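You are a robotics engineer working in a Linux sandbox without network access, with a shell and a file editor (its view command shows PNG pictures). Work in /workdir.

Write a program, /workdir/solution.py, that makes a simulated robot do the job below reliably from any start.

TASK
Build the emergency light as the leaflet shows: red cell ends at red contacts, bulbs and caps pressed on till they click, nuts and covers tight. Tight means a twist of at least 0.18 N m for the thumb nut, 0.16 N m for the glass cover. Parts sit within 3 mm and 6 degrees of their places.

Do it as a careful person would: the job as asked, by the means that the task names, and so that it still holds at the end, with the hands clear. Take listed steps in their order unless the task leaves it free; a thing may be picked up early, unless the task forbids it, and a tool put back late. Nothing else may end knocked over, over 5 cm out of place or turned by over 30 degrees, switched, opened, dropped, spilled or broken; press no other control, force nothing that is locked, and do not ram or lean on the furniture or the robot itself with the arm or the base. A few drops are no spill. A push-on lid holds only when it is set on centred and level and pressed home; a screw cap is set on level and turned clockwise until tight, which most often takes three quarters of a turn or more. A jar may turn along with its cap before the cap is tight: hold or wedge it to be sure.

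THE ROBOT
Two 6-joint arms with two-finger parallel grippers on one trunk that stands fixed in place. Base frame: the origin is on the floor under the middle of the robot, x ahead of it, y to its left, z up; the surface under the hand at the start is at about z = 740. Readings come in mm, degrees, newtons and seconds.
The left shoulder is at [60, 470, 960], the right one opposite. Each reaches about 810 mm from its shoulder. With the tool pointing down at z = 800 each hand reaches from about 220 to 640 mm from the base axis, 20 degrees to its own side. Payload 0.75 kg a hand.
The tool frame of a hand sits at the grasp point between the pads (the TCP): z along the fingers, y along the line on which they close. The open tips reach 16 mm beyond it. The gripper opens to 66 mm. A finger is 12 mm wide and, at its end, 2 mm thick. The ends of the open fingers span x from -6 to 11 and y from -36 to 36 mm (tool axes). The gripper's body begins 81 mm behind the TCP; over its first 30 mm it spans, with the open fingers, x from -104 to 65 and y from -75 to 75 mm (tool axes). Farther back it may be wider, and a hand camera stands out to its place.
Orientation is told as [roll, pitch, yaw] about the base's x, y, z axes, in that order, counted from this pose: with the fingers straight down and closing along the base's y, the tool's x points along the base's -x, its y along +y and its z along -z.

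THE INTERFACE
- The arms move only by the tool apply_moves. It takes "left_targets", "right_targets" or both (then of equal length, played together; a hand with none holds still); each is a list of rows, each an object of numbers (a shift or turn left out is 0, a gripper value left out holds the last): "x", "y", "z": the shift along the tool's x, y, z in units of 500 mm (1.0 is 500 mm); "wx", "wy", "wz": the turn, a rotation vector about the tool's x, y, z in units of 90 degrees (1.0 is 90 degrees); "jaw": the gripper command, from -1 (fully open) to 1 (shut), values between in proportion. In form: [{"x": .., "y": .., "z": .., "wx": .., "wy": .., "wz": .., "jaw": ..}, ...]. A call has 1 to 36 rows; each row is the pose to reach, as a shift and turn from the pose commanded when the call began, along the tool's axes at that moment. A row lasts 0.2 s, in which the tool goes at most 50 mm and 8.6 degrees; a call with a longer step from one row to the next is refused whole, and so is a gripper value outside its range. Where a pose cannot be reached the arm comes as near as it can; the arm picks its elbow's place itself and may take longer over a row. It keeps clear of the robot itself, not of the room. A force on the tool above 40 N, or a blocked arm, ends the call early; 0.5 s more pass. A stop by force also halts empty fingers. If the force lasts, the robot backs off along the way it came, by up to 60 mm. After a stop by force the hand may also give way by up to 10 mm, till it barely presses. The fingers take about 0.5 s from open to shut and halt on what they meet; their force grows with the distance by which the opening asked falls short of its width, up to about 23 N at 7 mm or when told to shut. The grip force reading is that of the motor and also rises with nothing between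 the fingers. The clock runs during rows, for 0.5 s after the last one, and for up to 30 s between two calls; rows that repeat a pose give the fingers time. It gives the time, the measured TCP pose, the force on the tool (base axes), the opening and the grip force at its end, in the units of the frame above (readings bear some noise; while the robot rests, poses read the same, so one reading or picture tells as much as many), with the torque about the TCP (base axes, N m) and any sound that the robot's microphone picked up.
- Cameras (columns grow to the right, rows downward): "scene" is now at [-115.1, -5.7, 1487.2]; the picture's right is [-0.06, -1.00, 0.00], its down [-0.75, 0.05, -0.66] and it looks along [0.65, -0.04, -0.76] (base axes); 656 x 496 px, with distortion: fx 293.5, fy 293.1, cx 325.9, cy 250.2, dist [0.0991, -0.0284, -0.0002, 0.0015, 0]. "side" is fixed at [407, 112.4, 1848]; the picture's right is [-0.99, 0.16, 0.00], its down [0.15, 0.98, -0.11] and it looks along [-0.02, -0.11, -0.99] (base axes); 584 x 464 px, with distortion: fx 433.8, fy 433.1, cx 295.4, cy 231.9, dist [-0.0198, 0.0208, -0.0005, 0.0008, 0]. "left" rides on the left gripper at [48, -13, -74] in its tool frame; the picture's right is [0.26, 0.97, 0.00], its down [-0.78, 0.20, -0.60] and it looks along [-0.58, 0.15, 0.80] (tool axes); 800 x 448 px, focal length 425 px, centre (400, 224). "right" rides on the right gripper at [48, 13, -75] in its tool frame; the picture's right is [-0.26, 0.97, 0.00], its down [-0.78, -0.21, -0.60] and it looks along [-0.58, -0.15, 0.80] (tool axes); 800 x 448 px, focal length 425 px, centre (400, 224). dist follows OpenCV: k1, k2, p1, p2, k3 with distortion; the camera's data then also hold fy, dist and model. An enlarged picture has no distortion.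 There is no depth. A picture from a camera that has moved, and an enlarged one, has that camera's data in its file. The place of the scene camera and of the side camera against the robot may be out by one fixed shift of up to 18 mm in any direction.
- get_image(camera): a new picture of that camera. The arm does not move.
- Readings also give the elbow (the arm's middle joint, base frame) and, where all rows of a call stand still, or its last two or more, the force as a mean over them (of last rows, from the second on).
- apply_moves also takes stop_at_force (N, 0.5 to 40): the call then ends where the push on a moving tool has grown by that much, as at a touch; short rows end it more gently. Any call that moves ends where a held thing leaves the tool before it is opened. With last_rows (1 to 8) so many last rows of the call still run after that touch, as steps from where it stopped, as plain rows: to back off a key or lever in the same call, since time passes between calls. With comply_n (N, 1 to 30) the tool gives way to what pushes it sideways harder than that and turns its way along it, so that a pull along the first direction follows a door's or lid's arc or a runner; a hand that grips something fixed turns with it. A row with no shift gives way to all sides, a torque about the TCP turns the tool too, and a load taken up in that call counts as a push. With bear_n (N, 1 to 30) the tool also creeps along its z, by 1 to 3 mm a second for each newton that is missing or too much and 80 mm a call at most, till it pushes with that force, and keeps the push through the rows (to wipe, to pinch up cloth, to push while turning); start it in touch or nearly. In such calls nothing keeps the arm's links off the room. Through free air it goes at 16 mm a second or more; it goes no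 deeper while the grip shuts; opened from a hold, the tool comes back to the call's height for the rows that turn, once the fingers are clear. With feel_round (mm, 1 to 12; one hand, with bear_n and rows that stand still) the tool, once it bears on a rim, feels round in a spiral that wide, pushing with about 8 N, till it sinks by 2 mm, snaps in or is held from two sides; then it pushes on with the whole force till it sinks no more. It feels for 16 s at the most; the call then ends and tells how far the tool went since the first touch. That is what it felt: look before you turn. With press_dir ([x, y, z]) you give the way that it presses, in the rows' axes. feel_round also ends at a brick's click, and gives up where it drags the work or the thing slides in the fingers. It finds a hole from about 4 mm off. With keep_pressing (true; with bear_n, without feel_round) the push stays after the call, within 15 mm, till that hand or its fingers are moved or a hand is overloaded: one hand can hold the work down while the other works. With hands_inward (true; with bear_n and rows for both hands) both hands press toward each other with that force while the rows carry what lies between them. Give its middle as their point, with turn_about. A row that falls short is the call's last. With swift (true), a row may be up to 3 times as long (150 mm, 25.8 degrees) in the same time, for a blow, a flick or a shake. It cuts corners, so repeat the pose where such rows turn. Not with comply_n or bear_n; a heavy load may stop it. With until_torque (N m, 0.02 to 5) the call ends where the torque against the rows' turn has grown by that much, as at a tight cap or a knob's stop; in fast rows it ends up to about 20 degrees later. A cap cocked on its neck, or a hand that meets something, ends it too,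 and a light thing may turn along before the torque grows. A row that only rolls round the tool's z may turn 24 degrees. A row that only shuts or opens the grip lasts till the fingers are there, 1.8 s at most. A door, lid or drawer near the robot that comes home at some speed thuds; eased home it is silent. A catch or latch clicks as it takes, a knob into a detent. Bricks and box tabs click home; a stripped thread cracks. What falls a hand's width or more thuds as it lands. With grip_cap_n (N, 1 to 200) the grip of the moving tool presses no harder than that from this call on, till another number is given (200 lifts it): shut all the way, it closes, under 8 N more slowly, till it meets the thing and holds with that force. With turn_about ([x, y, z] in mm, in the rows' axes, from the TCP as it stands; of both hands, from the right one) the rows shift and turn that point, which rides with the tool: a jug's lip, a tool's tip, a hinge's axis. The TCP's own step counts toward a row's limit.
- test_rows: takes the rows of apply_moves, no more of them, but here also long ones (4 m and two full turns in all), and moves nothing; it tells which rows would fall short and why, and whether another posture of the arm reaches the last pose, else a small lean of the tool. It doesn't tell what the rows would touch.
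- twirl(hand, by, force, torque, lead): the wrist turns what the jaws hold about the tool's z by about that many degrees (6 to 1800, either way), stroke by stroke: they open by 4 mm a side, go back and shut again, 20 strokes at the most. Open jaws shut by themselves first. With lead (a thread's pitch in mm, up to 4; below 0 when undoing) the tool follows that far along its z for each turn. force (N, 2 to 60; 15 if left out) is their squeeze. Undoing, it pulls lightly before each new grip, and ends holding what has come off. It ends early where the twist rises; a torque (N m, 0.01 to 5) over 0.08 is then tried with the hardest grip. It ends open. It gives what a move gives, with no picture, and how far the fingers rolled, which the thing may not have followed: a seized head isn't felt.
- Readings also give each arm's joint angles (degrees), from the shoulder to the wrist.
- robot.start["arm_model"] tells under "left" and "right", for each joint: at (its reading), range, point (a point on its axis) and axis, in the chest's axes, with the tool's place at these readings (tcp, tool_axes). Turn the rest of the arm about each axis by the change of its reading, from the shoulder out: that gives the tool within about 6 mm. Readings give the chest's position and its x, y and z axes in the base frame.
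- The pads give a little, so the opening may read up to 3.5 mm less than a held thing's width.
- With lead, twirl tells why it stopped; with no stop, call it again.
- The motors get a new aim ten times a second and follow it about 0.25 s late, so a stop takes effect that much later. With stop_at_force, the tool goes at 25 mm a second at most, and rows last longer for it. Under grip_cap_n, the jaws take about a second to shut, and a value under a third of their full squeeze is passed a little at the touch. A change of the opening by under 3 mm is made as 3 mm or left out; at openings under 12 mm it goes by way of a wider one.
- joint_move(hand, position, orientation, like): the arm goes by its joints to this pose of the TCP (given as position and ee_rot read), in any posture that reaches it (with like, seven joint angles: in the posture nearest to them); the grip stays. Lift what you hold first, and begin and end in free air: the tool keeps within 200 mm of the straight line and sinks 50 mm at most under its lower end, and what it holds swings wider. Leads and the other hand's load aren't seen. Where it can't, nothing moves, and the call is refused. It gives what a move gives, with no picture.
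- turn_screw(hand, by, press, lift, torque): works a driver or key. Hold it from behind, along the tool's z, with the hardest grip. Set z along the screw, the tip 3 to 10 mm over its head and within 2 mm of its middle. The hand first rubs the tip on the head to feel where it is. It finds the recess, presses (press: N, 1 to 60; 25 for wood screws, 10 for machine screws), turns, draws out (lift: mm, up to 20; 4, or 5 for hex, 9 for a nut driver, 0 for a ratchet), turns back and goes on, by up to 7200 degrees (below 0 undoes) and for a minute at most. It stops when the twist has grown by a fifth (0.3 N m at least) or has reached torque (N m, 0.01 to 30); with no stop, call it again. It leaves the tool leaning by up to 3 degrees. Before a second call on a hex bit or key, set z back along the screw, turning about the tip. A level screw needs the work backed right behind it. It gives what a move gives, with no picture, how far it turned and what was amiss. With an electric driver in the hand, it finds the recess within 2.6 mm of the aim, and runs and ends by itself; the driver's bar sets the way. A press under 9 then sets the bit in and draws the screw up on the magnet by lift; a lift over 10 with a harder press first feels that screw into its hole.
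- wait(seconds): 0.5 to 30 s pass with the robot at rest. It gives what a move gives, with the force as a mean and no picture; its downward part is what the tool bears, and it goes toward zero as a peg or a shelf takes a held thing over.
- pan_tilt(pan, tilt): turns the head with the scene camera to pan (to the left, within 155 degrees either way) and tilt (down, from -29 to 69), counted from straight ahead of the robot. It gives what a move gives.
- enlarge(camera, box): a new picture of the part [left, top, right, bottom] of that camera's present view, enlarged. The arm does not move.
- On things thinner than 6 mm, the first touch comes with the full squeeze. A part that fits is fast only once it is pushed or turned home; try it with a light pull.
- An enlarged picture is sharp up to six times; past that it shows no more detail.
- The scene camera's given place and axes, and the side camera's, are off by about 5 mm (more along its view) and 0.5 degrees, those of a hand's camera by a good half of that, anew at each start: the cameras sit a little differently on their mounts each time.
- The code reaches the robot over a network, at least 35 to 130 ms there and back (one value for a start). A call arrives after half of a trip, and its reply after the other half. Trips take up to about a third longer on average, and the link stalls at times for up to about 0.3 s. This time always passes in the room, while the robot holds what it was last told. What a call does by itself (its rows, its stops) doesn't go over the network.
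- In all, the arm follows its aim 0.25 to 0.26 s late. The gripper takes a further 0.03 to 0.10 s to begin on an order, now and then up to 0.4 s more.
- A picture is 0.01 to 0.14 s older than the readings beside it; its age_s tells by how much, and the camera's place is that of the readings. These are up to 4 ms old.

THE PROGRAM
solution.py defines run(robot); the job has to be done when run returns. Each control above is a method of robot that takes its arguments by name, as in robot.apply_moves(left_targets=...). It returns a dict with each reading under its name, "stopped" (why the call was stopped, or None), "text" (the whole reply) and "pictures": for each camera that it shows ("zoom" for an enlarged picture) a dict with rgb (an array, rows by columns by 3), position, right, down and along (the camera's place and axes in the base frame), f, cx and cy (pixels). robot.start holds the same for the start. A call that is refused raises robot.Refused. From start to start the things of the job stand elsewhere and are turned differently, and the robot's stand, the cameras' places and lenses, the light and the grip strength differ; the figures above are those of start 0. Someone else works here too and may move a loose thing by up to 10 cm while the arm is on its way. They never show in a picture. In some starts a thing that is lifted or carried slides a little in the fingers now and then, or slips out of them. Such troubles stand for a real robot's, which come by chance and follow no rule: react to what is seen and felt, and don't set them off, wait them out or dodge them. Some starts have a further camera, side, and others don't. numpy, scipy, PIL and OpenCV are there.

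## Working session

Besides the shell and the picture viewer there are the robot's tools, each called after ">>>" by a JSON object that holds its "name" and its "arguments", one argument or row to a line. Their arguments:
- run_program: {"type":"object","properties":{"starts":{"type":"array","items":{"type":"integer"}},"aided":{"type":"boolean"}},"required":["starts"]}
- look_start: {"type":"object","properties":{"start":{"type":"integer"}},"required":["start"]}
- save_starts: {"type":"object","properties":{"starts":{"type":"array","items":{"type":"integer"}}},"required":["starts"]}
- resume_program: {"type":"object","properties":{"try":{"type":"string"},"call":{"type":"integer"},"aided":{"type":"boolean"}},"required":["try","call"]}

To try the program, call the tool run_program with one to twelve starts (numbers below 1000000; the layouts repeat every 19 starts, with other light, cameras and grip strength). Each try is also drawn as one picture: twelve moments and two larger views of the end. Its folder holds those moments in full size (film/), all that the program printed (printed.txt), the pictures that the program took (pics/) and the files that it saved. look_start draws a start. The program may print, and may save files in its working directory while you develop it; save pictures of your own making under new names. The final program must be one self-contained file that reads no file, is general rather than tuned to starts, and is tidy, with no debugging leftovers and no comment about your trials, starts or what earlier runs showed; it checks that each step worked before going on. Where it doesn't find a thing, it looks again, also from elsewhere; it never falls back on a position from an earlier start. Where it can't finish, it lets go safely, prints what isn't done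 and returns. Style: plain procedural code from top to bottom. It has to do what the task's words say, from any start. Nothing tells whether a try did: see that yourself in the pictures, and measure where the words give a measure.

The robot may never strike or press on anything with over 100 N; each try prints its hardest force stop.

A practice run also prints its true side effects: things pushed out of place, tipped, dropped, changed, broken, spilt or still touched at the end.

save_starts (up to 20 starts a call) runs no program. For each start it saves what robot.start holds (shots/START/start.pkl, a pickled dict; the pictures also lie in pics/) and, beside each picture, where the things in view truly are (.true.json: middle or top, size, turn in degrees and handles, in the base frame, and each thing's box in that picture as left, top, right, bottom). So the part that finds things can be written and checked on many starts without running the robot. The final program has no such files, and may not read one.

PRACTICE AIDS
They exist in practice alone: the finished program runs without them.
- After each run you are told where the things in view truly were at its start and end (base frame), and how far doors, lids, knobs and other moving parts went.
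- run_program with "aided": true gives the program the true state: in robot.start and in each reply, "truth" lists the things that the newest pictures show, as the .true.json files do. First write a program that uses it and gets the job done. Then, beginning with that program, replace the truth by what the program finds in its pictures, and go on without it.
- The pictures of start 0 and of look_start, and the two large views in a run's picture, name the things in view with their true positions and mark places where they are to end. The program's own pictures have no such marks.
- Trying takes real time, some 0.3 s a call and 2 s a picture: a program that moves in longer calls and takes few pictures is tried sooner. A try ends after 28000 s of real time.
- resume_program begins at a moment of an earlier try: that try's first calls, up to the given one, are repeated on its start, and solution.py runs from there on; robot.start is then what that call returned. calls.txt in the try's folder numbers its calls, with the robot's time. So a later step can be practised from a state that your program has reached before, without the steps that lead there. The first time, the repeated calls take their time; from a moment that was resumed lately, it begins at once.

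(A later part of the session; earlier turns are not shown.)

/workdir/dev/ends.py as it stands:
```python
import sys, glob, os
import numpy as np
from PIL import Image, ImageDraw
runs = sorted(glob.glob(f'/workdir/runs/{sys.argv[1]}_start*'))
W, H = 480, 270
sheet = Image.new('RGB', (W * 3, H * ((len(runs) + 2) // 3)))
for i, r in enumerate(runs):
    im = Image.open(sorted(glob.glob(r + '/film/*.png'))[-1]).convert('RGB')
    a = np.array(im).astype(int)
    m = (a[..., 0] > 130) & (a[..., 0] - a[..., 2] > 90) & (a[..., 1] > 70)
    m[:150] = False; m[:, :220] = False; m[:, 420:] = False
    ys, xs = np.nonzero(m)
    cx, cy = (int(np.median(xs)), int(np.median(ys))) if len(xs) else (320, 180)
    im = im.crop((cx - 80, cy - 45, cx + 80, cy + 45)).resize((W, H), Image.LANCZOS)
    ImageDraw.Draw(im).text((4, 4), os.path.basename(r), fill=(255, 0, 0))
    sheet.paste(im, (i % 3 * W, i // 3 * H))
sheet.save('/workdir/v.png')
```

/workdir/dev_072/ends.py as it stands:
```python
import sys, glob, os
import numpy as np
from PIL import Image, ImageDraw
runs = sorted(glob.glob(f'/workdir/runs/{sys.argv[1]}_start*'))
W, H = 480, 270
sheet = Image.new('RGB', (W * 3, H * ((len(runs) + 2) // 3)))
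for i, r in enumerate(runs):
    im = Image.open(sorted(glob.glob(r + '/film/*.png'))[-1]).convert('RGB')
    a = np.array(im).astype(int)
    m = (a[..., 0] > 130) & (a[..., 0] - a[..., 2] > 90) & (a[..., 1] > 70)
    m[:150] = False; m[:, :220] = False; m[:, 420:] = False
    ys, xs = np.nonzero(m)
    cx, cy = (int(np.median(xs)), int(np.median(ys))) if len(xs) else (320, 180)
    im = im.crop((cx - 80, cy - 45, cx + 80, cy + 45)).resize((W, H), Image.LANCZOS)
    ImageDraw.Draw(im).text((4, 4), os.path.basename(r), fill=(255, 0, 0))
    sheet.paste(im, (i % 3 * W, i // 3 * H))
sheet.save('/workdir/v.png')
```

```bash
cd /workdir && sed -n 2081,2330p solution.py
```

```text
def spin(hand, thing):
    """One stroke down the thread, slow near its end. It stops where the twist grows: at the end, or at a jam, which is undone."""
    before, pitch = joints(hand)[5], PITCH[thing['kind']]
    by, step = (roll_left(hand), 18) if thing['thread'] > pitch + 0.5 else (min(roll_left(hand), 210), 6)
    reply = roll(hand, by, step, pitch * by / 360, until_torque=0.1)
    stiff = reply['stopped'] or reply[hand + '_torque'][2] > (0.13 if thing['thread'] > 1 else 0.1)
    thing['thread'] = max(thing['thread'] - pitch * abs(joints(hand)[5] - before) / 360, 0)
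    check_hold(hand)
    if gap_between(held_pose(hand), seat_pose(thing['seat']))[2] > HEIGHTS[thing['kind']][2] + 4.8:
        del thing['seat']
        raise Trouble(f"the {thing['kind']} has missed its thread")
    thing['snug'] = bool(stiff) and thing['thread'] < 1.8
    if stiff:
        relax(hand)
    if stiff and not thing['snug']:
        back = min(320 - roll_left(hand), 180)
        roll(hand, -back, 18)
        thing['thread'] += pitch * back / 360


def screw_on(hand, thing):
    """Turns the held nut or cover down its thread stroke by stroke, till the wrist's torque shows that it is tight."""
    name = thing['kind']
    relax(hand)
    for stroke in range(int(1.2 * HEIGHTS[name][2] / PITCH[name]) + 10):
        if thing['snug']:
            grip_anew(hand, thing, max(130 - roll_left(hand), 10))
            most = tighten(hand, TIGHT[name] + 0.1)
            thing.update(fast=most > TIGHT[name] + 0.06, snug=most > 0.13)
            if thing['fast']:
                return
        else:
            if stroke:
                grip_anew(hand, thing, 320 - roll_left(hand))
            spin(hand, thing)
    raise Trouble(f'the {name} does not get tight')


def unseat(thing, pose, why):
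    """Notes that a thing has missed its seat, so that it is taken up again."""
    del thing['seat']
    thing.update(pose=levelled(pose), astray=True, relayed=False)
    raise Trouble(f"the {thing['kind']} {why}")


def gauge(thing):
    """Sets the fingertips on the top of a thing in its seat; gives by how much the top stands too high."""
    hand, T = plan_touch(thing, 14)
    on_thing = inverse(thing['pose']) @ T
    check_work(hand, hover(hand, T, thing['kind'], 50))
    T = thing['pose'] @ on_thing
    slide(hand, shifted(T, 14 * UP), 14)
    slide(hand, shifted(T, 7 * UP))
    settle(hand, shifted(T, 6 * UP), 1.3, 3)
    slide(hand, shifted(T, -2.5 * UP), stride=4, free=False)
    height = tool(hand)[2, 3] - T[2, 3]
    rise(hand, 30)
    return height


def check_seat(hand, thing, view):
    """Looks whether a thing sits in its place; if it doesn't, gives the pose in which it seems to lie."""
    if thing is not support():
        check_work(hand, view)
    pose, quality = locate(view, thing, 6, 10)
    miss, (beside, above, share) = gap_between(pose, thing['pose']), LEEWAY[thing['kind']]
    thing['sure'] = quality > share and np.linalg.norm(miss[:2]) < beside and miss[2] < above and np.linalg.norm(miss[3:]) < 4
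    return pose


def shift_work(plan):
    """Slides the housing over the table."""
    hand = plan['hand']
    if grasp(plan):
        tow(hand, shifted(tool(hand), (plan['goal'] - held_pose(hand))[:3, 3] * (1, 1, 0)))
        release(hand)
        move_work(levelled(support()['pose'], TABLE_Z + support()['seat'][2, 3]))
        check_work(hand, hand_view(hand))


# ---------------------------------------------------------------- the job

def install(plan):
    """Brings the held thing to its seat, screws it on if it has a thread, and lets go."""
    hand, thing, name = plan['hand'], plan['thing'], plan['thing']['kind']
    seat = inverse(seat_pose(np.eye(4))) @ plan['goal']
    set_in(hand, seat)
    thing.update(seat=seat, thread=HEIGHTS[name][2], snug=False, fast=name not in TIGHT)
    if name in TIGHT:
        screw_on(hand, thing)
    release(hand)
    thing['pose'] = seat_pose(seat)
    if name in LEEWAY:
        check_seat(hand, thing, hand_view(hand))


def screw_again(thing):
    """Takes a nut or cover that sits on its thread and screws it on. If that has failed before, it has a closer look first."""
    if thing.get('retried'):
        return look_closer(thing)
    thing['retried'] = True
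    plan = cheapest(plan_carry(hand, thing, alike(thing['kind'], thing['pose']), True) for hand in HANDS)
    if plan['cost'] == np.inf:
        raise Trouble(f"no hand reaches the {thing['kind']}")
    if grasp(dict(plan, pick=shifted(plan['pick'], thing['thread'] * UP))):
        screw_on(plan['hand'], thing)
        release(plan['hand'])
        thing['pose'] = seat_pose(thing['seat'])


def secure(thing):
    """Makes a thing fast that has been set in, and makes sure of its seat."""
    name = thing['kind']
    if name in LEEWAY:
        hand, T = plan_touch(thing, 50)
        pose = check_seat(hand, thing, hover(hand, T, name, 50))
        if not thing['sure']:
            unseat(thing, pose, 'does not sit in its place')
    elif name in POCKETS:
        height = gauge(thing)
        if not -2 < height < 2.2:
            unseat(thing, shifted(thing['pose'], max(height, 0) * UP), 'does not stand in its pocket')
    elif not thing['fast']:
        screw_again(thing)
    thing['sure'] = thing['fast']


def choose(name):
    """The next move for a kind of thing: a slide of the housing, or a move to a seat or to a spot on the way there."""
    astray = bool(loose(name)[0].get('astray'))
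    if slant(loose(name)[0]['pose']) > 9:
        return plan_righting(loose(name)[0])
    plan = plan_shift(name) if world['slides'].count(name) < 2 and not astray else dict(cost=np.inf)
    if plan['cost'] < np.inf:
        world['slides'].append(name)
        return plan
    goals = [T for seat in free_seats(name) for T in alike(name, seat_pose(seat))]
    plan = cheapest(plan_carry(hand, thing, goals, name in PITCH) for hand in HANDS for thing in loose(name))
    plan['cost'] += 8 * astray
    if plan['cost'] > 7 and not plan.get('thing', {}).get('relayed'):
        return cheapest([plan, plan_relay(name, goals)])
    return plan


def muster(name):
    """Makes sure that all things of a kind are found. One that fits the survey badly may be toppled, and gets a closer look."""
    for thing in loose(name):
        if name in TOPPLING and standing(thing) < 0.8 and not thing.get('examined'):
            look_closer(thing)
    while len(things_of(name)) < KINDS[name]['count']:
        search(name)


def advance(name):
    muster(name)
    plan = choose(name)
    if plan['cost'] == np.inf:
        plan = plan_room(name)
    if plan['cost'] == np.inf:
        for thing in loose(name):
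            forget(thing)
        raise Trouble(f'the hands find no way to bring a {name} to its place')
    hand = plan['hand']
    if name == 'front plate' and not ('shift' in plan or 'relay' in plan or plan['thing'].get('astray')):
        check_work(hand, hover(hand, plan['goal'] @ plan['grip'], name, 50))
        plan['goal'] = seat_pose(seats(name)[0])
    if 'shift' in plan:
        shift_work(plan)
    elif grasp(plan):
        lift_off(hand)
        if 'relay' in plan:
            set_down(hand, plan['goal'])
            plan['thing'].update(relayed=True, astray=False)
            if slant(plan['goal']) > 9:
                look_closer(plan['thing'])
        else:
            install(plan)


def free_hands():
    """Puts back what a hand still holds and lifts the hands clear."""
    for hand in HANDS:
        arm, thing = arms[hand], arms[hand]['held']
        if thing and 'seat' not in thing and holding(hand):
            rise(hand)
            set_down(hand, arm['origin'])
        elif thing:
            release(hand)
            if 'seat' in thing:
                move_work(levelled(support()['pose'], TABLE_Z + support()['seat'][2, 3]))
            else:
                forget(thing)
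        elif tool(hand)[2, 3] < 880:
            rise(hand)


def unsure(name):
    return [thing for thing in things_of(name) if 'seat' in thing and not thing.get('sure')]


def complete(name):
    """Fills all seats of one kind. After a setback, and once the plate is on, it frees the hands and surveys the table anew."""
    setbacks, stale = 0, name == 'thumb nut'
    for _ in range(50):
        try:
            if stale:
                free_hands()
                survey()
                stale = False
            if unsure(name):
                secure(unsure(name)[0])
            elif free_seats(name):
                advance(name)
            else:
                return
        except SETBACKS as trouble:
            setbacks, stale = setbacks + 1, True
            world['failed'] += [tool(hand) for hand in HANDS]
            if setbacks > 10:
                raise
            print(f'Trying again: {trouble}.')
    raise Trouble(f'the {name} keeps getting away')


def withdraw():
    """Lets go of everything and moves the hands clear."""
    for _ in range(4):
        try:
            free_hands()
            for hand in HANDS:
                park(hand)
            return
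        except SETBACKS as trouble:
            print(f'Withdrawing: {trouble}.')


def run(robot):
    wake(robot)
    try:
        get_bearings()
        take_stock()
        for name in ORDER:
            complete(name)
        print('The emergency light is built.')
    except SETBACKS as trouble:
        missing = [name for name in ORDER if free_seats(name) or unsure(name)]
        print(f"Stopped: {trouble}. Not done: {', '.join(missing)}.")
    withdraw()
```

>>> {"name": "run_program", "arguments": {
  "starts": [100004,250010,371003,482002,593001,604003,715002,826001,937004,48002,5021,999017]
}}

```text
start 100004: the program ran to its end; ended at 1238 s after 772 calls; force stops 0; side effects: none; picture: runs/075_start100004/film.png
truly, at the start (base frame, mm): emergency light housing middle [439.0, 115.0, 770.0], turned -80.0 degrees; battery cell middle [383.0, 486.0, 749.0], turned 79.0 degrees; battery cell middle [388.0, 380.0, 749.0], turned 105.0 degrees; battery cell middle [531.0, 362.0, 749.0], turned -120.0 degrees; battery cell middle [450.0, 312.0, 754.0], turned 0.0 degrees; charger module middle [314.0, 473.0, 754.0], turned 87.0 degrees; mains terminal middle [244.0, 537.0, 749.0], turned -79.0 degrees; surge module middle [232.0, 354.0, 752.0], turned 179.0 degrees; front plate middle [252.0, 98.0, 765.0], turned -88.0 degrees; spot reflector middle [481.0, -94.0, 757.0], turned -135.0 degrees; spot reflector middle [205.0, -243.0, 757.0], turned -159.0 degrees; thumb nut middle [334.0, 335.0, 752.0], turned 61.0 degrees; spot bulb middle [411.0, -80.0, 753.0], turned -157.0 degrees; glass cover middle [563.0, -142.0, 760.0], turned -80.0 degrees; thumb nut middle [282.0, 340.0, 752.0], turned -34.0 degrees; spot bulb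 middle [298.0, -103.0, 753.0], turned -96.0 degrees
truly, at the end (base frame, mm): emergency light housing middle [378.0, 150.0, 770.0], turned -82.0 degrees; battery cell middle [376.0, 169.0, 761.0], turned 8.0 degrees; battery cell middle [371.0, 202.0, 761.0], turned -172.0 degrees; battery cell middle [381.0, 136.0, 761.0], turned -172.0 degrees; battery cell middle [367.0, 235.0, 761.0], turned 8.0 degrees; charger module middle [385.0, 104.0, 766.0], turned 98.0 degrees; mains terminal middle [365.0, 64.0, 761.0], turned -82.0 degrees; surge module middle [417.0, 71.0, 764.0], turned -82.0 degrees; front plate middle [378.0, 151.0, 797.0], turned -82.0 degrees; spot reflector middle [387.0, 90.0, 805.0], turned -127.0 degrees; spot reflector middle [370.0, 212.0, 805.0], turned -78.0 degrees; thumb nut middle [360.0, 278.0, 800.0], turned 13.0 degrees; spot bulb middle [370.0, 212.0, 801.0], turned -105.0 degrees; glass cover middle [387.0, 90.0, 808.0], turned -21.0 degrees; thumb nut middle [397.0, 21.0, 800.0], turned -121.0 degrees; spot bulb middle [387.0, 90.0, 801.0], turned -73.0 degrees
The emergency light is built.

start 250010: the program ran to its end; ended at 1405 s after 855 calls; force stops 0; side effects: none; picture: runs/075_start250010/film.png
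truly, at the start (base frame, mm): emergency light housing middle [464.0, -24.0, 770.0], turned -94.0 degrees; battery cell middle [510.0, 416.0, 749.0], turned -20.0 degrees; battery cell middle [580.0, 340.0, 749.0], turned -28.0 degrees; battery cell middle [637.0, 232.0, 749.0], turned 108.0 degrees; battery cell middle [428.0, 224.0, 754.0], turned 1.0 degrees; charger module middle [311.0, 425.0, 754.0], turned -29.0 degrees; mains terminal middle [519.0, 176.0, 749.0], turned 86.0 degrees; surge module middle [358.0, 220.0, 752.0], turned 65.0 degrees; front plate middle [265.0, 0.0, 765.0], turned -90.0 degrees; spot reflector middle [544.0, -260.0, 757.0], turned 77.0 degrees; spot reflector middle [372.0, -226.0, 757.0], turned -20.0 degrees; thumb nut middle [370.0, 154.0, 752.0], turned -72.0 degrees; spot bulb middle [298.0, -232.0, 753.0], turned -111.0 degrees; glass cover middle [458.0, -226.0, 760.0], turned -129.0 degrees; thumb nut middle [307.0, 242.0, 752.0], turned -130.0 degrees; spot bulb middle [332.0, -360.0, 753.0], turned -9.0 degrees
truly, at the end (base frame, mm): emergency light housing middle [407.0, -122.0, 770.0], turned -106.0 degrees; battery cell middle [430.0, -39.0, 761.0], turned -16.0 degrees; battery cell middle [412.0, -102.0, 761.0], turned -16.0 degrees; battery cell middle [404.0, -134.0, 761.0], turned 164.0 degrees; battery cell middle [422.0, -70.0, 761.0], turned 164.0 degrees; charger module middle [394.0, -165.0, 766.0], turned 74.0 degrees; surge module middle [411.0, -209.0, 764.0], turned -106.0 degrees; front plate middle [408.0, -121.0, 797.0], turned -106.0 degrees; spot reflector middle [391.0, -180.0, 805.0], turned 104.0 degrees; spot reflector middle [425.0, -61.0, 805.0], turned -36.0 degrees; thumb nut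 middle [372.0, -247.0, 800.0], turned -136.0 degrees; spot bulb middle [391.0, -181.0, 801.0], turned -112.0 degrees; glass cover middle [391.0, -181.0, 808.0], turned 19.0 degrees; thumb nut middle [442.0, 3.0, 800.0], turned -145.0 degrees; spot bulb middle [425.0, -61.0, 801.0], turned -40.0 degrees; glass cover middle [425.0, -61.0, 808.0], turned 26.0 degrees
The emergency light is built.

start 371003: the program ran to its end; ended at 1429 s after 821 calls; force stops 0; side effects: none; picture: runs/075_start371003/film.png
truly, at the start (base frame, mm): emergency light housing middle [514.0, 32.0, 770.0], turned -92.0 degrees; battery cell middle [641.0, 353.0, 749.0], turned 125.0 degrees; battery cell middle [527.0, 395.0, 754.0], turned -14.0 degrees; battery cell middle [517.0, 354.0, 754.0], turned -14.0 degrees; battery cell middle [610.0, 209.0, 749.0], turned -14.0 degrees; charger module middle [409.0, 339.0, 754.0], turned 36.0 degrees; mains terminal middle [613.0, 265.0, 749.0], turned -89.0 degrees; surge module middle [492.0, 220.0, 752.0], turned 156.0 degrees; front plate middle [340.0, 30.0, 765.0], turned -99.0 degrees; spot reflector middle [533.0, -351.0, 757.0], turned 9.0 degrees; spot reflector middle [717.0, -234.0, 757.0], turned -14.0 degrees; thumb nut middle [381.0, 234.0, 752.0], turned -75.0 degrees; spot bulb middle [569.0, -174.0, 753.0], turned 99.0 degrees; glass cover middle [648.0, -115.0, 760.0], turned -107.0 degrees; thumb nut middle [289.0, 276.0, 752.0], turned -70.0 degrees; spot bulb middle [450.0, -231.0, 753.0], turned -1.0 degrees
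truly, at the end (base frame, mm): emergency light housing middle [490.0, -190.0, 770.0], turned -86.0 degrees; battery cell middle [491.0, -202.0, 761.0], turned -176.0 degrees; battery cell middle [484.0, -104.0, 761.0], turned 4.0 degrees; battery cell middle [487.0, -136.0, 761.0], turned -176.0 degrees; battery cell middle [489.0, -169.0, 761.0], turned 4.0 degrees; charger module middle [493.0, -235.0, 766.0], turned 94.0 degrees; mains terminal middle [469.0, -274.0, 761.0], turned 94.0 degrees; surge module middle [523.0, -270.0, 764.0], turned 94.0 degrees; front plate middle [489.0, -191.0, 797.0], turned -86.0 degrees; spot reflector middle [493.0, -252.0, 805.0], turned 73.0 degrees; spot reflector middle [485.0, -128.0, 805.0], turned -70.0 degrees; thumb nut middle [498.0, -319.0, 800.0], turned 156.0 degrees; spot bulb middle [485.0, -129.0, 801.0], turned 132.0 degrees; glass cover middle [485.0, -129.0, 808.0], turned -71.0 degrees; thumb nut middle [482.0, -60.0, 800.0], turned 136.0 degrees; spot bulb middle [493.0, -253.0, 801.0], turned -13.0 degrees
The emergency light is built.

start 482002: the program ran to its end; ended at 1506 s after 880 calls; force stops 0; side effects: none; picture: runs/075_start482002/film.png
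truly, at the start (base frame, mm): emergency light housing middle [522.0, 56.0, 770.0], turned 92.0 degrees; battery cell middle [472.0, 385.0, 754.0], turned 5.0 degrees; battery cell middle [572.0, 405.0, 749.0], turned 161.0 degrees; battery cell middle [574.0, 306.0, 749.0], turned -64.0 degrees; battery cell middle [484.0, 260.0, 754.0], turned 5.0 degrees; charger module middle [514.0, 526.0, 754.0], turned 157.0 degrees; mains terminal middle [430.0, 471.0, 749.0], turned 161.0 degrees; surge module middle [375.0, 200.0, 752.0], turned -157.0 degrees; front plate middle [296.0, 14.0, 765.0], turned -84.0 degrees; spot reflector middle [276.0, -324.0, 757.0], turned 118.0 degrees; spot reflector middle [512.0, -306.0, 757.0], turned -91.0 degrees; thumb nut middle [320.0, 255.0, 752.0], turned -105.0 degrees; spot bulb middle [507.0, -133.0, 753.0], turned -122.0 degrees; glass cover middle [575.0, -138.0, 760.0], turned -174.0 degrees; thumb nut middle [380.0, 369.0, 752.0], turned 160.0 degrees; spot bulb middle [420.0, -258.0, 753.0], turned 2.0 degrees
truly, at the end (base frame, mm): emergency light housing middle [409.0, 92.0, 770.0], turned 92.0 degrees; battery cell middle [411.0, 39.0, 761.0], turned 2.0 degrees; battery cell middle [410.0, 71.0, 761.0], turned -178.0 degrees; battery cell middle [409.0, 104.0, 761.0], turned 2.0 degrees; battery cell middle [412.0, 6.0, 761.0], turned -178.0 degrees; charger module middle [407.0, 137.0, 766.0], turned 92.0 degrees; mains terminal middle [432.0, 175.0, 761.0], turned 92.0 degrees; surge module middle [378.0, 173.0, 764.0], turned -88.0 degrees; front plate middle [409.0, 91.0, 797.0], turned 92.0 degrees; spot reflector middle [407.0, 152.0, 805.0], turned 159.0 degrees; spot reflector middle [410.0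, 29.0, 805.0], turned -118.0 degrees; thumb nut middle [413.0, -38.0, 800.0], turned -165.0 degrees; spot bulb middle [411.0, 29.0, 801.0], turned -106.0 degrees; glass cover middle [407.0, 153.0, 808.0], turned 84.0 degrees; thumb nut middle [405.0, 222.0, 800.0], turned 14.0 degrees; spot bulb middle [407.0, 153.0, 801.0], turned 65.0 degrees
Trying again: the glass cover has missed its thread.
The emergency light is built.

start 593001: the program ran to its end; ended at 1320 s after 756 calls; force stops 8, the hardest at 40 N; side effects: none; picture: runs/075_start593001/film.png
truly, at the start (base frame, mm): emergency light housing middle [464.0, -49.0, 770.0], turned -90.0 degrees; battery cell middle [508.0, 414.0, 749.0], turned -96.0 degrees; battery cell middle [663.0, 239.0, 749.0], turned -125.0 degrees; battery cell middle [503.0, 197.0, 754.0], turned -10.0 degrees; battery cell middle [496.0, 156.0, 754.0], turned -10.0 degrees; charger module middle [610.0, 128.0, 754.0], turned -9.0 degrees; mains terminal middle [375.0, 163.0, 749.0], turned -147.0 degrees; surge module middle [405.0, 338.0, 752.0], turned -163.0 degrees; front plate middle [288.0, -35.0, 765.0], turned -83.0 degrees; spot reflector middle [616.0, -9.0, 757.0], turned -104.0 degrees; spot reflector middle [606.0, -380.0, 757.0], turned -85.0 degrees; thumb nut middle [320.0, 159.0, 752.0], turned 45.0 degrees; spot bulb middle [427.0, -229.0, 753.0], turned -154.0 degrees; glass cover middle [528.0, -319.0, 760.0], turned -11.0 degrees; thumb nut middle [266.0, 264.0, 752.0], turned -52.0 degrees; spot bulb middle [430.0, -319.0, 753.0], turned 68.0 degrees
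truly, at the end (base frame, mm): emergency light housing middle [457.0, -148.0, 770.0], turned -89.0 degrees; battery cell middle [456.0, -94.0, 761.0], turned -179.0 degrees; battery cell middle [458.0, -160.0, 761.0], turned -179.0 degrees; battery cell middle [456.0, -62.0, 761.0], turned 1.0 degrees; battery cell middle [457.0, -128.0, 761.0], turned 1.0 degrees; charger module middle [458.0, -193.0, 766.0], turned 91.0 degrees; mains terminal middle [432.0, -231.0, 761.0], turned 91.0 degrees; surge module middle [486.0, -230.0, 764.0], turned 91.0 degrees; front plate middle [457.0, -147.0, 797.0], turned -89.0 degrees; spot reflector middle [455.0, -85.0, 805.0], turned -161.0 degrees; spot reflector middle [458.0, -208.0, 805.0], turned -57.0 degrees; thumb nut middle [459.0, -278.0, 800.0], turned 2.0 degrees; spot bulb middle [456.0, -85.0, 801.0], turned -160.0 degrees; glass cover middle [458.0, -209.0, 808.0], turned -166.0 degrees; thumb nut middle [455.0, -18.0, 800.0], turned -86.0 degrees; spot bulb middle [458.0, -209.0, 801.0], turned 99.0 degrees
Trying again: the right hand has no proper hold of the thumb nut.
Trying again: the bulb is not where it was.
The emergency light is built.

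start 604003: the program ran to its end; ended at 1321 s after 845 calls; force stops 0; side effects: none; picture: runs/075_start604003/film.png
truly, at the start (base frame, mm): emergency light housing middle [473.0, 103.0, 770.0], turned -90.0 degrees; battery cell middle [437.0, 425.0, 749.0], turned 93.0 degrees; battery cell middle [509.0, 412.0, 754.0], turned -6.0 degrees; battery cell middle [611.0, 320.0, 749.0], turned 152.0 degrees; battery cell middle [590.0, 242.0, 749.0], turned -68.0 degrees; charger module middle [358.0, 481.0, 754.0], turned 139.0 degrees; mains terminal middle [396.0, 329.0, 749.0], turned 155.0 degrees; surge module middle [574.0, 146.0, 752.0], turned 178.0 degrees; front plate middle [300.0, 73.0, 765.0], turned -91.0 degrees; spot reflector middle [579.0, 3.0, 757.0], turned 163.0 degrees; spot reflector middle [448.0, -265.0, 757.0], turned -26.0 degrees; thumb nut middle [360.0, 244.0, 752.0], turned -91.0 degrees; spot bulb middle [403.0, -90.0, 753.0], turned -14.0 degrees; glass cover middle [524.0, -108.0, 760.0], turned -135.0 degrees; thumb nut middle [282.0, 302.0, 752.0], turned 50.0 degrees; spot bulb middle [387.0, -174.0, 753.0], turned 47.0 degrees
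truly, at the end (base frame, mm): emergency light housing middle [433.0, 161.0, 770.0], turned -101.0 degrees; battery cell middle [431.0, 148.0, 761.0], turned 169.0 degrees; battery cell middle [438.0, 180.0, 761.0], turned -11.0 degrees; battery cell middle [444.0, 212.0, 761.0], turned 169.0 degrees; battery cell middle [450.0, 245.0, 761.0], turned -12.0 degrees; charger module middle [424.0, 116.0, 766.0], turned 79.0 degrees; mains terminal middle [391.0, 84.0, 761.0], turned 79.0 degrees; surge module middle [444.0, 74.0, 764.0], turned 79.0 degrees; front plate middle [434.0, 160.0, 797.0], turned -101.0 degrees; spot reflector middle [447.0, 221.0, 805.0], turned 62.0 degrees; spot reflector middle [422.0, 99.0, 805.0], turned 173.0 degrees; thumb nut middle [459.0, 288.0, 800.0], turned -175.0 degrees; spot bulb middle [422.0, 99.0, 801.0], turned 5.0 degrees; glass cover middle [446.0, 220.0, 808.0], turned 120.0 degrees; thumb nut middle [408.0, 33.0, 800.0], turned 2.0 degrees; spot bulb middle [446.0, 220.0, 801.0], turned 96.0 degrees
Trying again: the thumb nut has missed its thread.
Trying again: the thumb nut is not where it was.
Trying again: the fingers do not get round the red cap.
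The emergency light is built.

start 715002: the program ran to its end; ended at 1275 s after 771 calls; force stops 0; side effects: none; picture: runs/075_start715002/film.png
truly, at the start (base frame, mm): emergency light housing middle [464.0, 30.0, 770.0], turned -92.0 degrees; battery cell middle [500.0, 388.0, 754.0], turned 0.0 degrees; battery cell middle [500.0, 346.0, 754.0], turned 0.0 degrees; battery cell middle [500.0, 304.0, 754.0], turned 0.0 degrees; battery cell middle [576.0, 250.0, 749.0], turned -118.0 degrees; charger module middle [420.0, 258.0, 754.0], turned 172.0 degrees; mains terminal middle [421.0, 341.0, 749.0], turned 147.0 degrees; surge module middle [267.0, 256.0, 752.0], turned 175.0 degrees; front plate middle [284.0, 27.0, 765.0], turned -93.0 degrees; spot reflector middle [544.0, -183.0, 757.0], turned 14.0 degrees; spot reflector middle [403.0, -343.0, 757.0], turned 163.0 degrees; thumb nut middle [324.0, 223.0, 752.0], turned -111.0 degrees; spot bulb middle [387.0, -174.0, 753.0], turned -152.0 degrees; glass cover middle [636.0, -160.0, 760.0], turned -178.0 degrees; thumb nut middle [266.0, 366.0, 752.0], turned -54.0 degrees; spot bulb middle [353.0, -231.0, 753.0], turned 97.0 degrees
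truly, at the end (base frame, mm): emergency light housing middle [436.0, -144.0, 770.0], turned -85.0 degrees; battery cell middle [435.0, -124.0, 761.0], turned 5.0 degrees; battery cell middle [429.0, -58.0, 761.0], turned 5.0 degrees; battery cell middle [438.0, -157.0, 761.0], turned -175.0 degrees; battery cell middle [432.0, -91.0, 761.0], turned -175.0 degrees; charger module middle [440.0, -190.0, 766.0], turned -85.0 degrees; mains terminal middle [416.0, -229.0, 761.0], turned 95.0 degrees; surge module middle [470.0, -224.0, 764.0], turned 95.0 degrees; front plate middle [436.0, -145.0, 797.0], turned -85.0 degrees; spot reflector middle [442.0, -206.0, 805.0], turned 16.0 degrees; spot reflector middle [430.0, -84.0, 805.0], turned -180.0 degrees; thumb nut middle [425.0, -15.0, 800.0], turned -167.0 degrees; spot bulb middle [441.0, -207.0, 801.0], turned -147.0 degrees; glass cover middle [441.0, -207.0, 808.0], turned 104.0 degrees; thumb nut middle [447.0, -274.0, 800.0], turned 14.0 degrees; spot bulb middle [430.0, -83.0, 801.0], turned 147.0 degrees
The emergency light is built.

start 826001: the program ran to its end; ended at 1573 s after 981 calls; force stops 0; side effects: none; picture: runs/075_start826001/film.png
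truly, at the start (base frame, mm): emergency light housing middle [537.0, 112.0, 770.0], turned -93.0 degrees; battery cell middle [669.0, 478.0, 749.0], turned -65.0 degrees; battery cell middle [534.0, 383.0, 754.0], turned 6.0 degrees; battery cell middle [538.0, 342.0, 754.0], turned 6.0 degrees; battery cell middle [416.0, 329.0, 749.0], turned -24.0 degrees; charger module middle [505.0, 526.0, 754.0], turned 145.0 degrees; mains terminal middle [616.0, 332.0, 749.0], turned 49.0 degrees; surge module middle [351.0, 403.0, 752.0], turned -132.0 degrees; front plate middle [340.0, 124.0, 765.0], turned -91.0 degrees; spot reflector middle [361.0, -288.0, 757.0], turned 166.0 degrees; spot reflector middle [449.0, -271.0, 757.0], turned -7.0 degrees; thumb nut middle [426.0, 409.0, 752.0], turned -107.0 degrees; spot bulb middle [507.0, -125.0, 753.0], turned -54.0 degrees; glass cover middle [609.0, -112.0, 760.0], turned -49.0 degrees; thumb nut middle [332.0, 345.0, 752.0], turned -114.0 degrees; spot bulb middle [556.0, -186.0, 753.0], turned -84.0 degrees
truly, at the end (base frame, mm): emergency light housing middle [458.0, 179.0, 770.0], turned -94.0 degrees; battery cell middle [462.0, 231.0, 761.0], turned 176.0 degrees; battery cell middle [464.0, 264.0, 761.0], turned -4.0 degrees; battery cell middle [458.0, 165.0, 761.0], turned 176.0 degrees; battery cell middle [460.0, 198.0, 761.0], turned -4.0 degrees; charger module middle [455.0, 132.0, 766.0], turned 86.0 degrees; mains terminal middle [427.0, 97.0, 761.0], turned 86.0 degrees; surge module middle [480.0, 94.0, 764.0], turned 86.0 degrees; front plate middle [458.0, 180.0, 797.0], turned -94.0 degrees; spot reflector middle [462.0, 241.0, 805.0], turned -133.0 degrees; spot reflector middle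 [454.0, 119.0, 805.0], turned 153.0 degrees; thumb nut middle [449.0, 49.0, 800.0], turned -161.0 degrees; spot bulb middle [454.0, 118.0, 801.0], turned 3.0 degrees; glass cover middle [462.0, 242.0, 808.0], turned -51.0 degrees; thumb nut middle [466.0, 308.0, 800.0], turned -116.0 degrees; spot bulb middle [462.0, 242.0, 801.0], turned -12.0 degrees
The emergency light is built.

start 937004: the program ran to its end; ended at 1400 s after 831 calls; force stops 0; side effects: none; picture: runs/075_start937004/film.png
truly, at the start (base frame, mm): emergency light housing middle [493.0, -6.0, 770.0], turned -102.0 degrees; battery cell middle [331.0, 426.0, 749.0], turned 174.0 degrees; battery cell middle [500.0, 296.0, 754.0], turned 0.0 degrees; battery cell middle [500.0, 254.0, 754.0], turned 0.0 degrees; battery cell middle [341.0, 189.0, 749.0], turned -2.0 degrees; charger module middle [246.0, 323.0, 754.0], turned -158.0 degrees; mains terminal middle [286.0, 251.0, 749.0], turned -81.0 degrees; surge module middle [566.0, 391.0, 752.0], turned 28.0 degrees; front plate middle [280.0, -9.0, 765.0], turned -88.0 degrees; spot reflector middle [345.0, -327.0, 757.0], turned -176.0 degrees; spot reflector middle [535.0, -324.0, 757.0], turned 98.0 degrees; thumb nut middle [269.0, 176.0, 752.0], turned 88.0 degrees; spot bulb middle [363.0, -193.0, 753.0], turned -20.0 degrees; glass cover middle [487.0, -219.0, 760.0], turned -73.0 degrees; thumb nut middle [325.0, 338.0, 752.0], turned 99.0 degrees; spot bulb middle [269.0, -227.0, 753.0], turned -85.0 degrees
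truly, at the end (base frame, mm): emergency light housing middle [405.0, 80.0, 770.0], turned -104.0 degrees; battery cell middle [417.0, 131.0, 761.0], turned 166.0 degrees; battery cell middle [410.0, 99.0, 761.0], turned -14.0 degrees; battery cell middle [402.0, 67.0, 761.0], turned 166.0 degrees; battery cell middle [426.0, 163.0, 761.0], turned -14.0 degrees; charger module middle [394.0, 35.0, 766.0], turned 76.0 degrees; mains terminal middle [360.0, 5.0, 761.0], turned 76.0 degrees; surge module middle [412.0, -8.0, 764.0], turned 76.0 degrees; front plate middle [405.0, 80.0, 797.0], turned -104.0 degrees; spot reflector middle [419.0, 140.0, 805.0], turned -173.0 degrees; spot reflector middle [390.0, 20.0, 805.0], turned 135.0 degrees; thumb nut middle [374.0, -46.0, 800.0], turned 26.0 degrees; spot bulb middle [389.0, 20.0, 801.0], turned -5.0 degrees; glass cover middle [420.0, 140.0, 808.0], turned -178.0 degrees; thumb nut middle [436.0, 206.0, 800.0], turned -55.0 degrees; spot bulb middle [420.0, 140.0, 801.0], turned -114.0 degrees
Trying again: something has slipped out of the left hand.
The emergency light is built.

start 48002: the program ran to its end; ended at 1489 s after 910 calls; force stops 0; side effects: none; picture: runs/075_start48002/film.png
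truly, at the start (base frame, mm): emergency light housing middle [464.0, -24.0, 770.0], turned -94.0 degrees; battery cell middle [510.0, 416.0, 749.0], turned -20.0 degrees; battery cell middle [580.0, 340.0, 749.0], turned -28.0 degrees; battery cell middle [637.0, 232.0, 749.0], turned 108.0 degrees; battery cell middle [428.0, 224.0, 754.0], turned 1.0 degrees; charger module middle [311.0, 425.0, 754.0], turned -29.0 degrees; mains terminal middle [519.0, 176.0, 749.0], turned 86.0 degrees; surge module middle [358.0, 220.0, 752.0], turned 65.0 degrees; front plate middle [265.0, 0.0, 765.0], turned -90.0 degrees; spot reflector middle [544.0, -260.0, 757.0], turned 77.0 degrees; spot reflector middle [372.0, -226.0, 757.0], turned -20.0 degrees; thumb nut middle [370.0, 154.0, 752.0], turned -72.0 degrees; spot bulb middle [298.0, -232.0, 753.0], turned -111.0 degrees; glass cover middle [458.0, -226.0, 760.0], turned -129.0 degrees; thumb nut middle [307.0, 242.0, 752.0], turned -130.0 degrees; spot bulb middle [332.0, -360.0, 753.0], turned -9.0 degrees
truly, at the end (base frame, mm): emergency light housing middle [398.0, -39.0, 770.0], turned -100.0 degrees; battery cell middle [413.0, 45.0, 761.0], turned -10.0 degrees; battery cell middle [407.0, 13.0, 761.0], turned 170.0 degrees; battery cell middle [396.0, -52.0, 761.0], turned 170.0 degrees; battery cell middle [402.0, -19.0, 761.0], turned -10.0 degrees; charger module middle [390.0, -84.0, 766.0], turned 80.0 degrees; mains terminal middle [358.0, -117.0, 761.0], turned 81.0 degrees; surge module middle [412.0, -125.0, 764.0], turned -100.0 degrees; front plate middle [398.0, -39.0, 797.0], turned -99.0 degrees; spot reflector middle [388.0, -100.0, 805.0], turned 112.0 degrees; spot reflector middle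 [408.0, 23.0, 805.0], turned -30.0 degrees; thumb nut middle [420.0, 89.0, 800.0], turned -85.0 degrees; spot bulb middle [388.0, -100.0, 801.0], turned -106.0 degrees; glass cover middle [388.0, -100.0, 808.0], turned 76.0 degrees; thumb nut middle [376.0, -167.0, 800.0], turned 57.0 degrees; spot bulb middle [408.0, 22.0, 801.0], turned -109.0 degrees
Trying again: the thumb nut has turned in the fingers.
Trying again: something has slipped out of the left hand.
The emergency light is built.

start 5021: the program ran to its end; ended at 1236 s after 728 calls; force stops 0; side effects: none; picture: runs/075_start5021/film.png
truly, at the start (base frame, mm): emergency light housing middle [416.0, 4.0, 770.0], turned -90.0 degrees; battery cell middle [576.0, 342.0, 749.0], turned 63.0 degrees; battery cell middle [463.0, 289.0, 754.0], turned 9.0 degrees; battery cell middle [470.0, 248.0, 754.0], turned 9.0 degrees; battery cell middle [539.0, 232.0, 749.0], turned -73.0 degrees; charger module middle [324.0, 207.0, 754.0], turned 161.0 degrees; mains terminal middle [386.0, 259.0, 749.0], turned -8.0 degrees; surge module middle [249.0, 299.0, 752.0], turned -29.0 degrees; front plate middle [234.0, -50.0, 765.0], turned -97.0 degrees; spot reflector middle [265.0, -336.0, 757.0], turned 53.0 degrees; spot reflector middle [493.0, -322.0, 757.0], turned -40.0 degrees; thumb nut middle [324.0, 276.0, 752.0], turned -89.0 degrees; spot bulb middle [357.0, -222.0, 753.0], turned 70.0 degrees; glass cover middle [569.0, -231.0, 760.0], turned -31.0 degrees; thumb nut middle [344.0, 355.0, 752.0], turned -160.0 degrees; spot bulb middle [338.0, -297.0, 753.0], turned 144.0 degrees
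truly, at the end (base frame, mm): emergency light housing middle [335.0, -9.0, 770.0], turned -99.0 degrees; battery cell middle [334.0, -22.0, 761.0], turned 171.0 degrees; battery cell middle [338.0, 11.0, 761.0], turned -9.0 degrees; battery cell middle [343.0, 44.0, 761.0], turned 171.0 degrees; battery cell middle [349.0, 76.0, 761.0], turned -9.0 degrees; charger module middle [329.0, -55.0, 766.0], turned -99.0 degrees; mains terminal middle [297.0, -87.0, 761.0], turned -99.0 degrees; surge module middle [351.0, -95.0, 764.0], turned -99.0 degrees; front plate middle [336.0, -10.0, 797.0], turned -99.0 degrees; spot reflector middle [346.0, 52.0, 805.0], turned -149.0 degrees; spot reflector middle [327.0, -71.0, 805.0], turned 3.0 degrees; thumb nut middle [355.0, 120.0, 800.0], turned -176.0 degrees; spot bulb middle [345.0, 51.0, 801.0], turned 91.0 degrees; glass cover middle [345.0, 51.0, 808.0], turned -149.0 degrees; thumb nut middle [315.0, -137.0, 800.0], turned 152.0 degrees; spot bulb middle [327.0, -71.0, 801.0], turned 166.0 degrees
Trying again: the glass cover has turned in the fingers.
The emergency light is built.

start 999017: the program ran to its end; ended at 1332 s after 826 calls; force stops 0; side effects: none; picture: runs/075_start999017/film.png
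truly, at the start (base frame, mm): emergency light housing middle [475.0, 100.0, 770.0], turned -90.0 degrees; battery cell middle [408.0, 541.0, 749.0], turned 180.0 degrees; battery cell middle [511.0, 396.0, 754.0], turned -27.0 degrees; battery cell middle [492.0, 359.0, 754.0], turned -27.0 degrees; battery cell middle [363.0, 339.0, 749.0], turned 164.0 degrees; charger module middle [377.0, 270.0, 754.0], turned 98.0 degrees; mains terminal middle [358.0, 486.0, 749.0], turned 59.0 degrees; surge module middle [584.0, 161.0, 752.0], turned -137.0 degrees; front plate middle [304.0, 91.0, 765.0], turned -89.0 degrees; spot reflector middle [263.0, -171.0, 757.0], turned -19.0 degrees; spot reflector middle [582.0, -118.0, 757.0], turned 104.0 degrees; thumb nut middle [247.0, 296.0, 752.0], turned -92.0 degrees; spot bulb middle [405.0, -119.0, 753.0], turned 11.0 degrees; glass cover middle [476.0, -176.0, 760.0], turned 22.0 degrees; thumb nut middle [264.0, 366.0, 752.0], turned -65.0 degrees; spot bulb middle [340.0, -99.0, 753.0], turned -158.0 degrees
truly, at the end (base frame, mm): emergency light housing middle [424.0, 149.0, 770.0], turned -91.0 degrees; battery cell middle [424.0, 136.0, 761.0], turned 179.0 degrees; battery cell middle [425.0, 169.0, 761.0], turned -1.0 degrees; battery cell middle [426.0, 235.0, 761.0], turned -1.0 degrees; battery cell middle [426.0, 202.0, 761.0], turned 179.0 degrees; charger module middle [424.0, 103.0, 766.0], turned 89.0 degrees; mains terminal middle [397.0, 66.0, 761.0], turned -91.0 degrees; surge module middle [450.0, 65.0, 764.0], turned -91.0 degrees; front plate middle [423.0, 150.0, 797.0], turned -91.0 degrees; spot reflector middle [424.0, 212.0, 805.0], turned -65.0 degrees; spot reflector middle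 [422.0, 89.0, 805.0], turned 139.0 degrees; thumb nut middle [426.0, 279.0, 800.0], turned -93.0 degrees; spot bulb middle [425.0, 212.0, 801.0], turned 55.0 degrees; glass cover middle [425.0, 212.0, 808.0], turned -89.0 degrees; thumb nut middle [422.0, 19.0, 800.0], turned -109.0 degrees; spot bulb middle [422.0, 88.0, 801.0], turned -143.0 degrees
The emergency light is built.
```

```bash
cd /workdir && export OMP_NUM_THREADS=1 && python dev/ends.py 075 && cp v.png v1.png && ls runs/075_start250010/pics/*.png | sed 's/.*\///;s/.png//' | tr '\n' ' ' | cut -c700-1700; echo; grep -n -v "apply_moves$\|get_image$\|enlarge$\|wait$" runs/075_start593001/calls.txt | head -20; cat runs/075_start593001/printed.txt; ls runs/075_start250010/film
```

```text
24_right 326_right 333_right 337_zoom 338_zoom 339_zoom 341_left 347_left 349_left 352_left 357_left 366_left 372_left 378_left 384_left 390_left 396_left 401_left 409_left 442_left 448_left 452_left 464_right 470_right 473_right 475_right 482_right 488_right 495_right 500_right 506_right 512_right 518_right 525_right 567_right 574_right 610_right 625_right 628_right 637_right 640_right 642_right 651_right 659_right 662_right 664_right 670_right 681_right 687_right 691_right 694_right 705_right 710_right 715_right 718_right 723_right 728_right 738_right 743_right 746_right 748_right 754_right 758_right 765_right 769_right 772_right 777_right 780_right 786_right 789_right 791_right 798_right 805_right 810_right 816_right 822_right 834_right 853_right 857_right 862_right 865_right 867_right 873_right 879_right 887_right 894_right 

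Trying again: the right hand has no proper hold of the thumb nut.
Trying again: the bulb is not where it was.
The emergency light is built.
00_0s.png
01_50s.png
02_103s.png
03_163s.png
04_225s.png
05_317s.png
06_461s.png
07_636s.png
08_884s.png
09_1035s.png
10_1212s.png
11_1405s.png
```

View /workdir/v1.png

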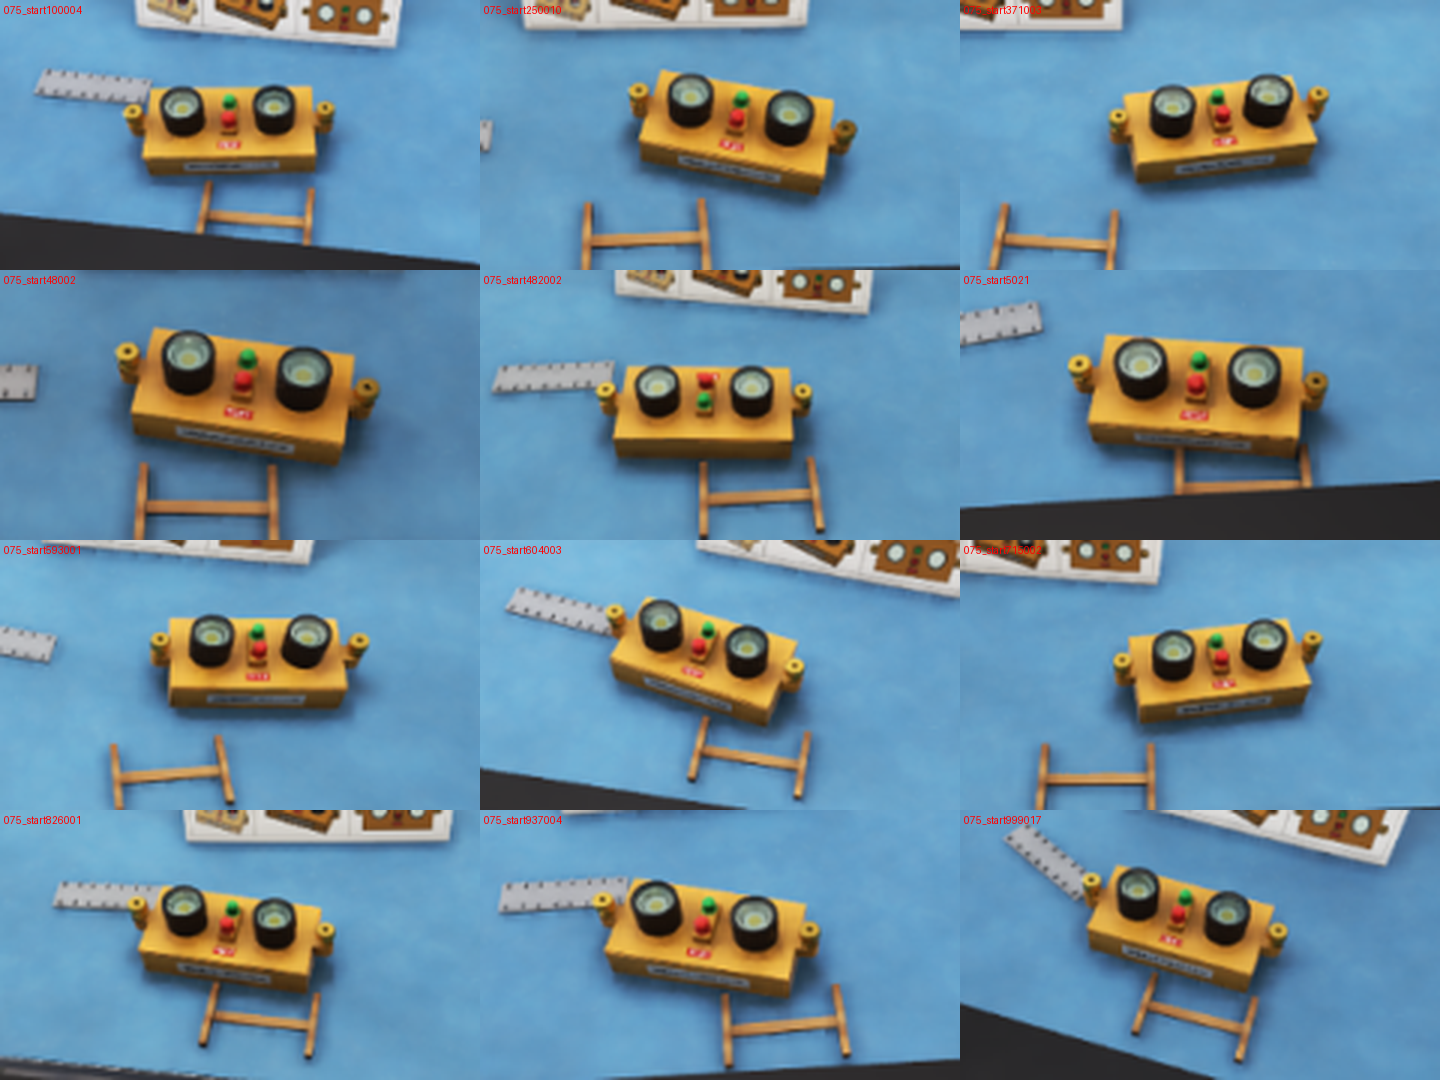

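```bash
cd /workdir && ls runs/075_start250010/pics/*.png | sed 's/.*\///;s/.png//' | tr '\n' ' ' | cut -c500-720; python - <<'E'
from PIL import Image, ImageDraw
import glob,os
fs=[f for f in sorted(glob.glob('runs/075_start250010/pics/*.png')) if 270<=int(os.path.basename(f)[:3])<=324 and 'zoom' not in f][-9:]
sheet=Image.new('RGB',(1440,807))
for i,f in enumerate(fs):
    im=Image.open(f).convert('RGB').resize((480,269),Image.LANCZOS); ImageDraw.Draw(im).text((4,4),os.path.basename(f),fill=(255,255,0))
    sheet.paste(im,(i%3*480,i//3*269))
sheet.save('v.png')
E
```

```text
200_left 212_right 217_right 220_right 222_right 230_right 241_left 247_left 250_left 252_left 258_left 264_left 275_right 286_left 291_left 295_left 298_left 306_right 313_right 315_right 321_right 324_right 326_right 33
```

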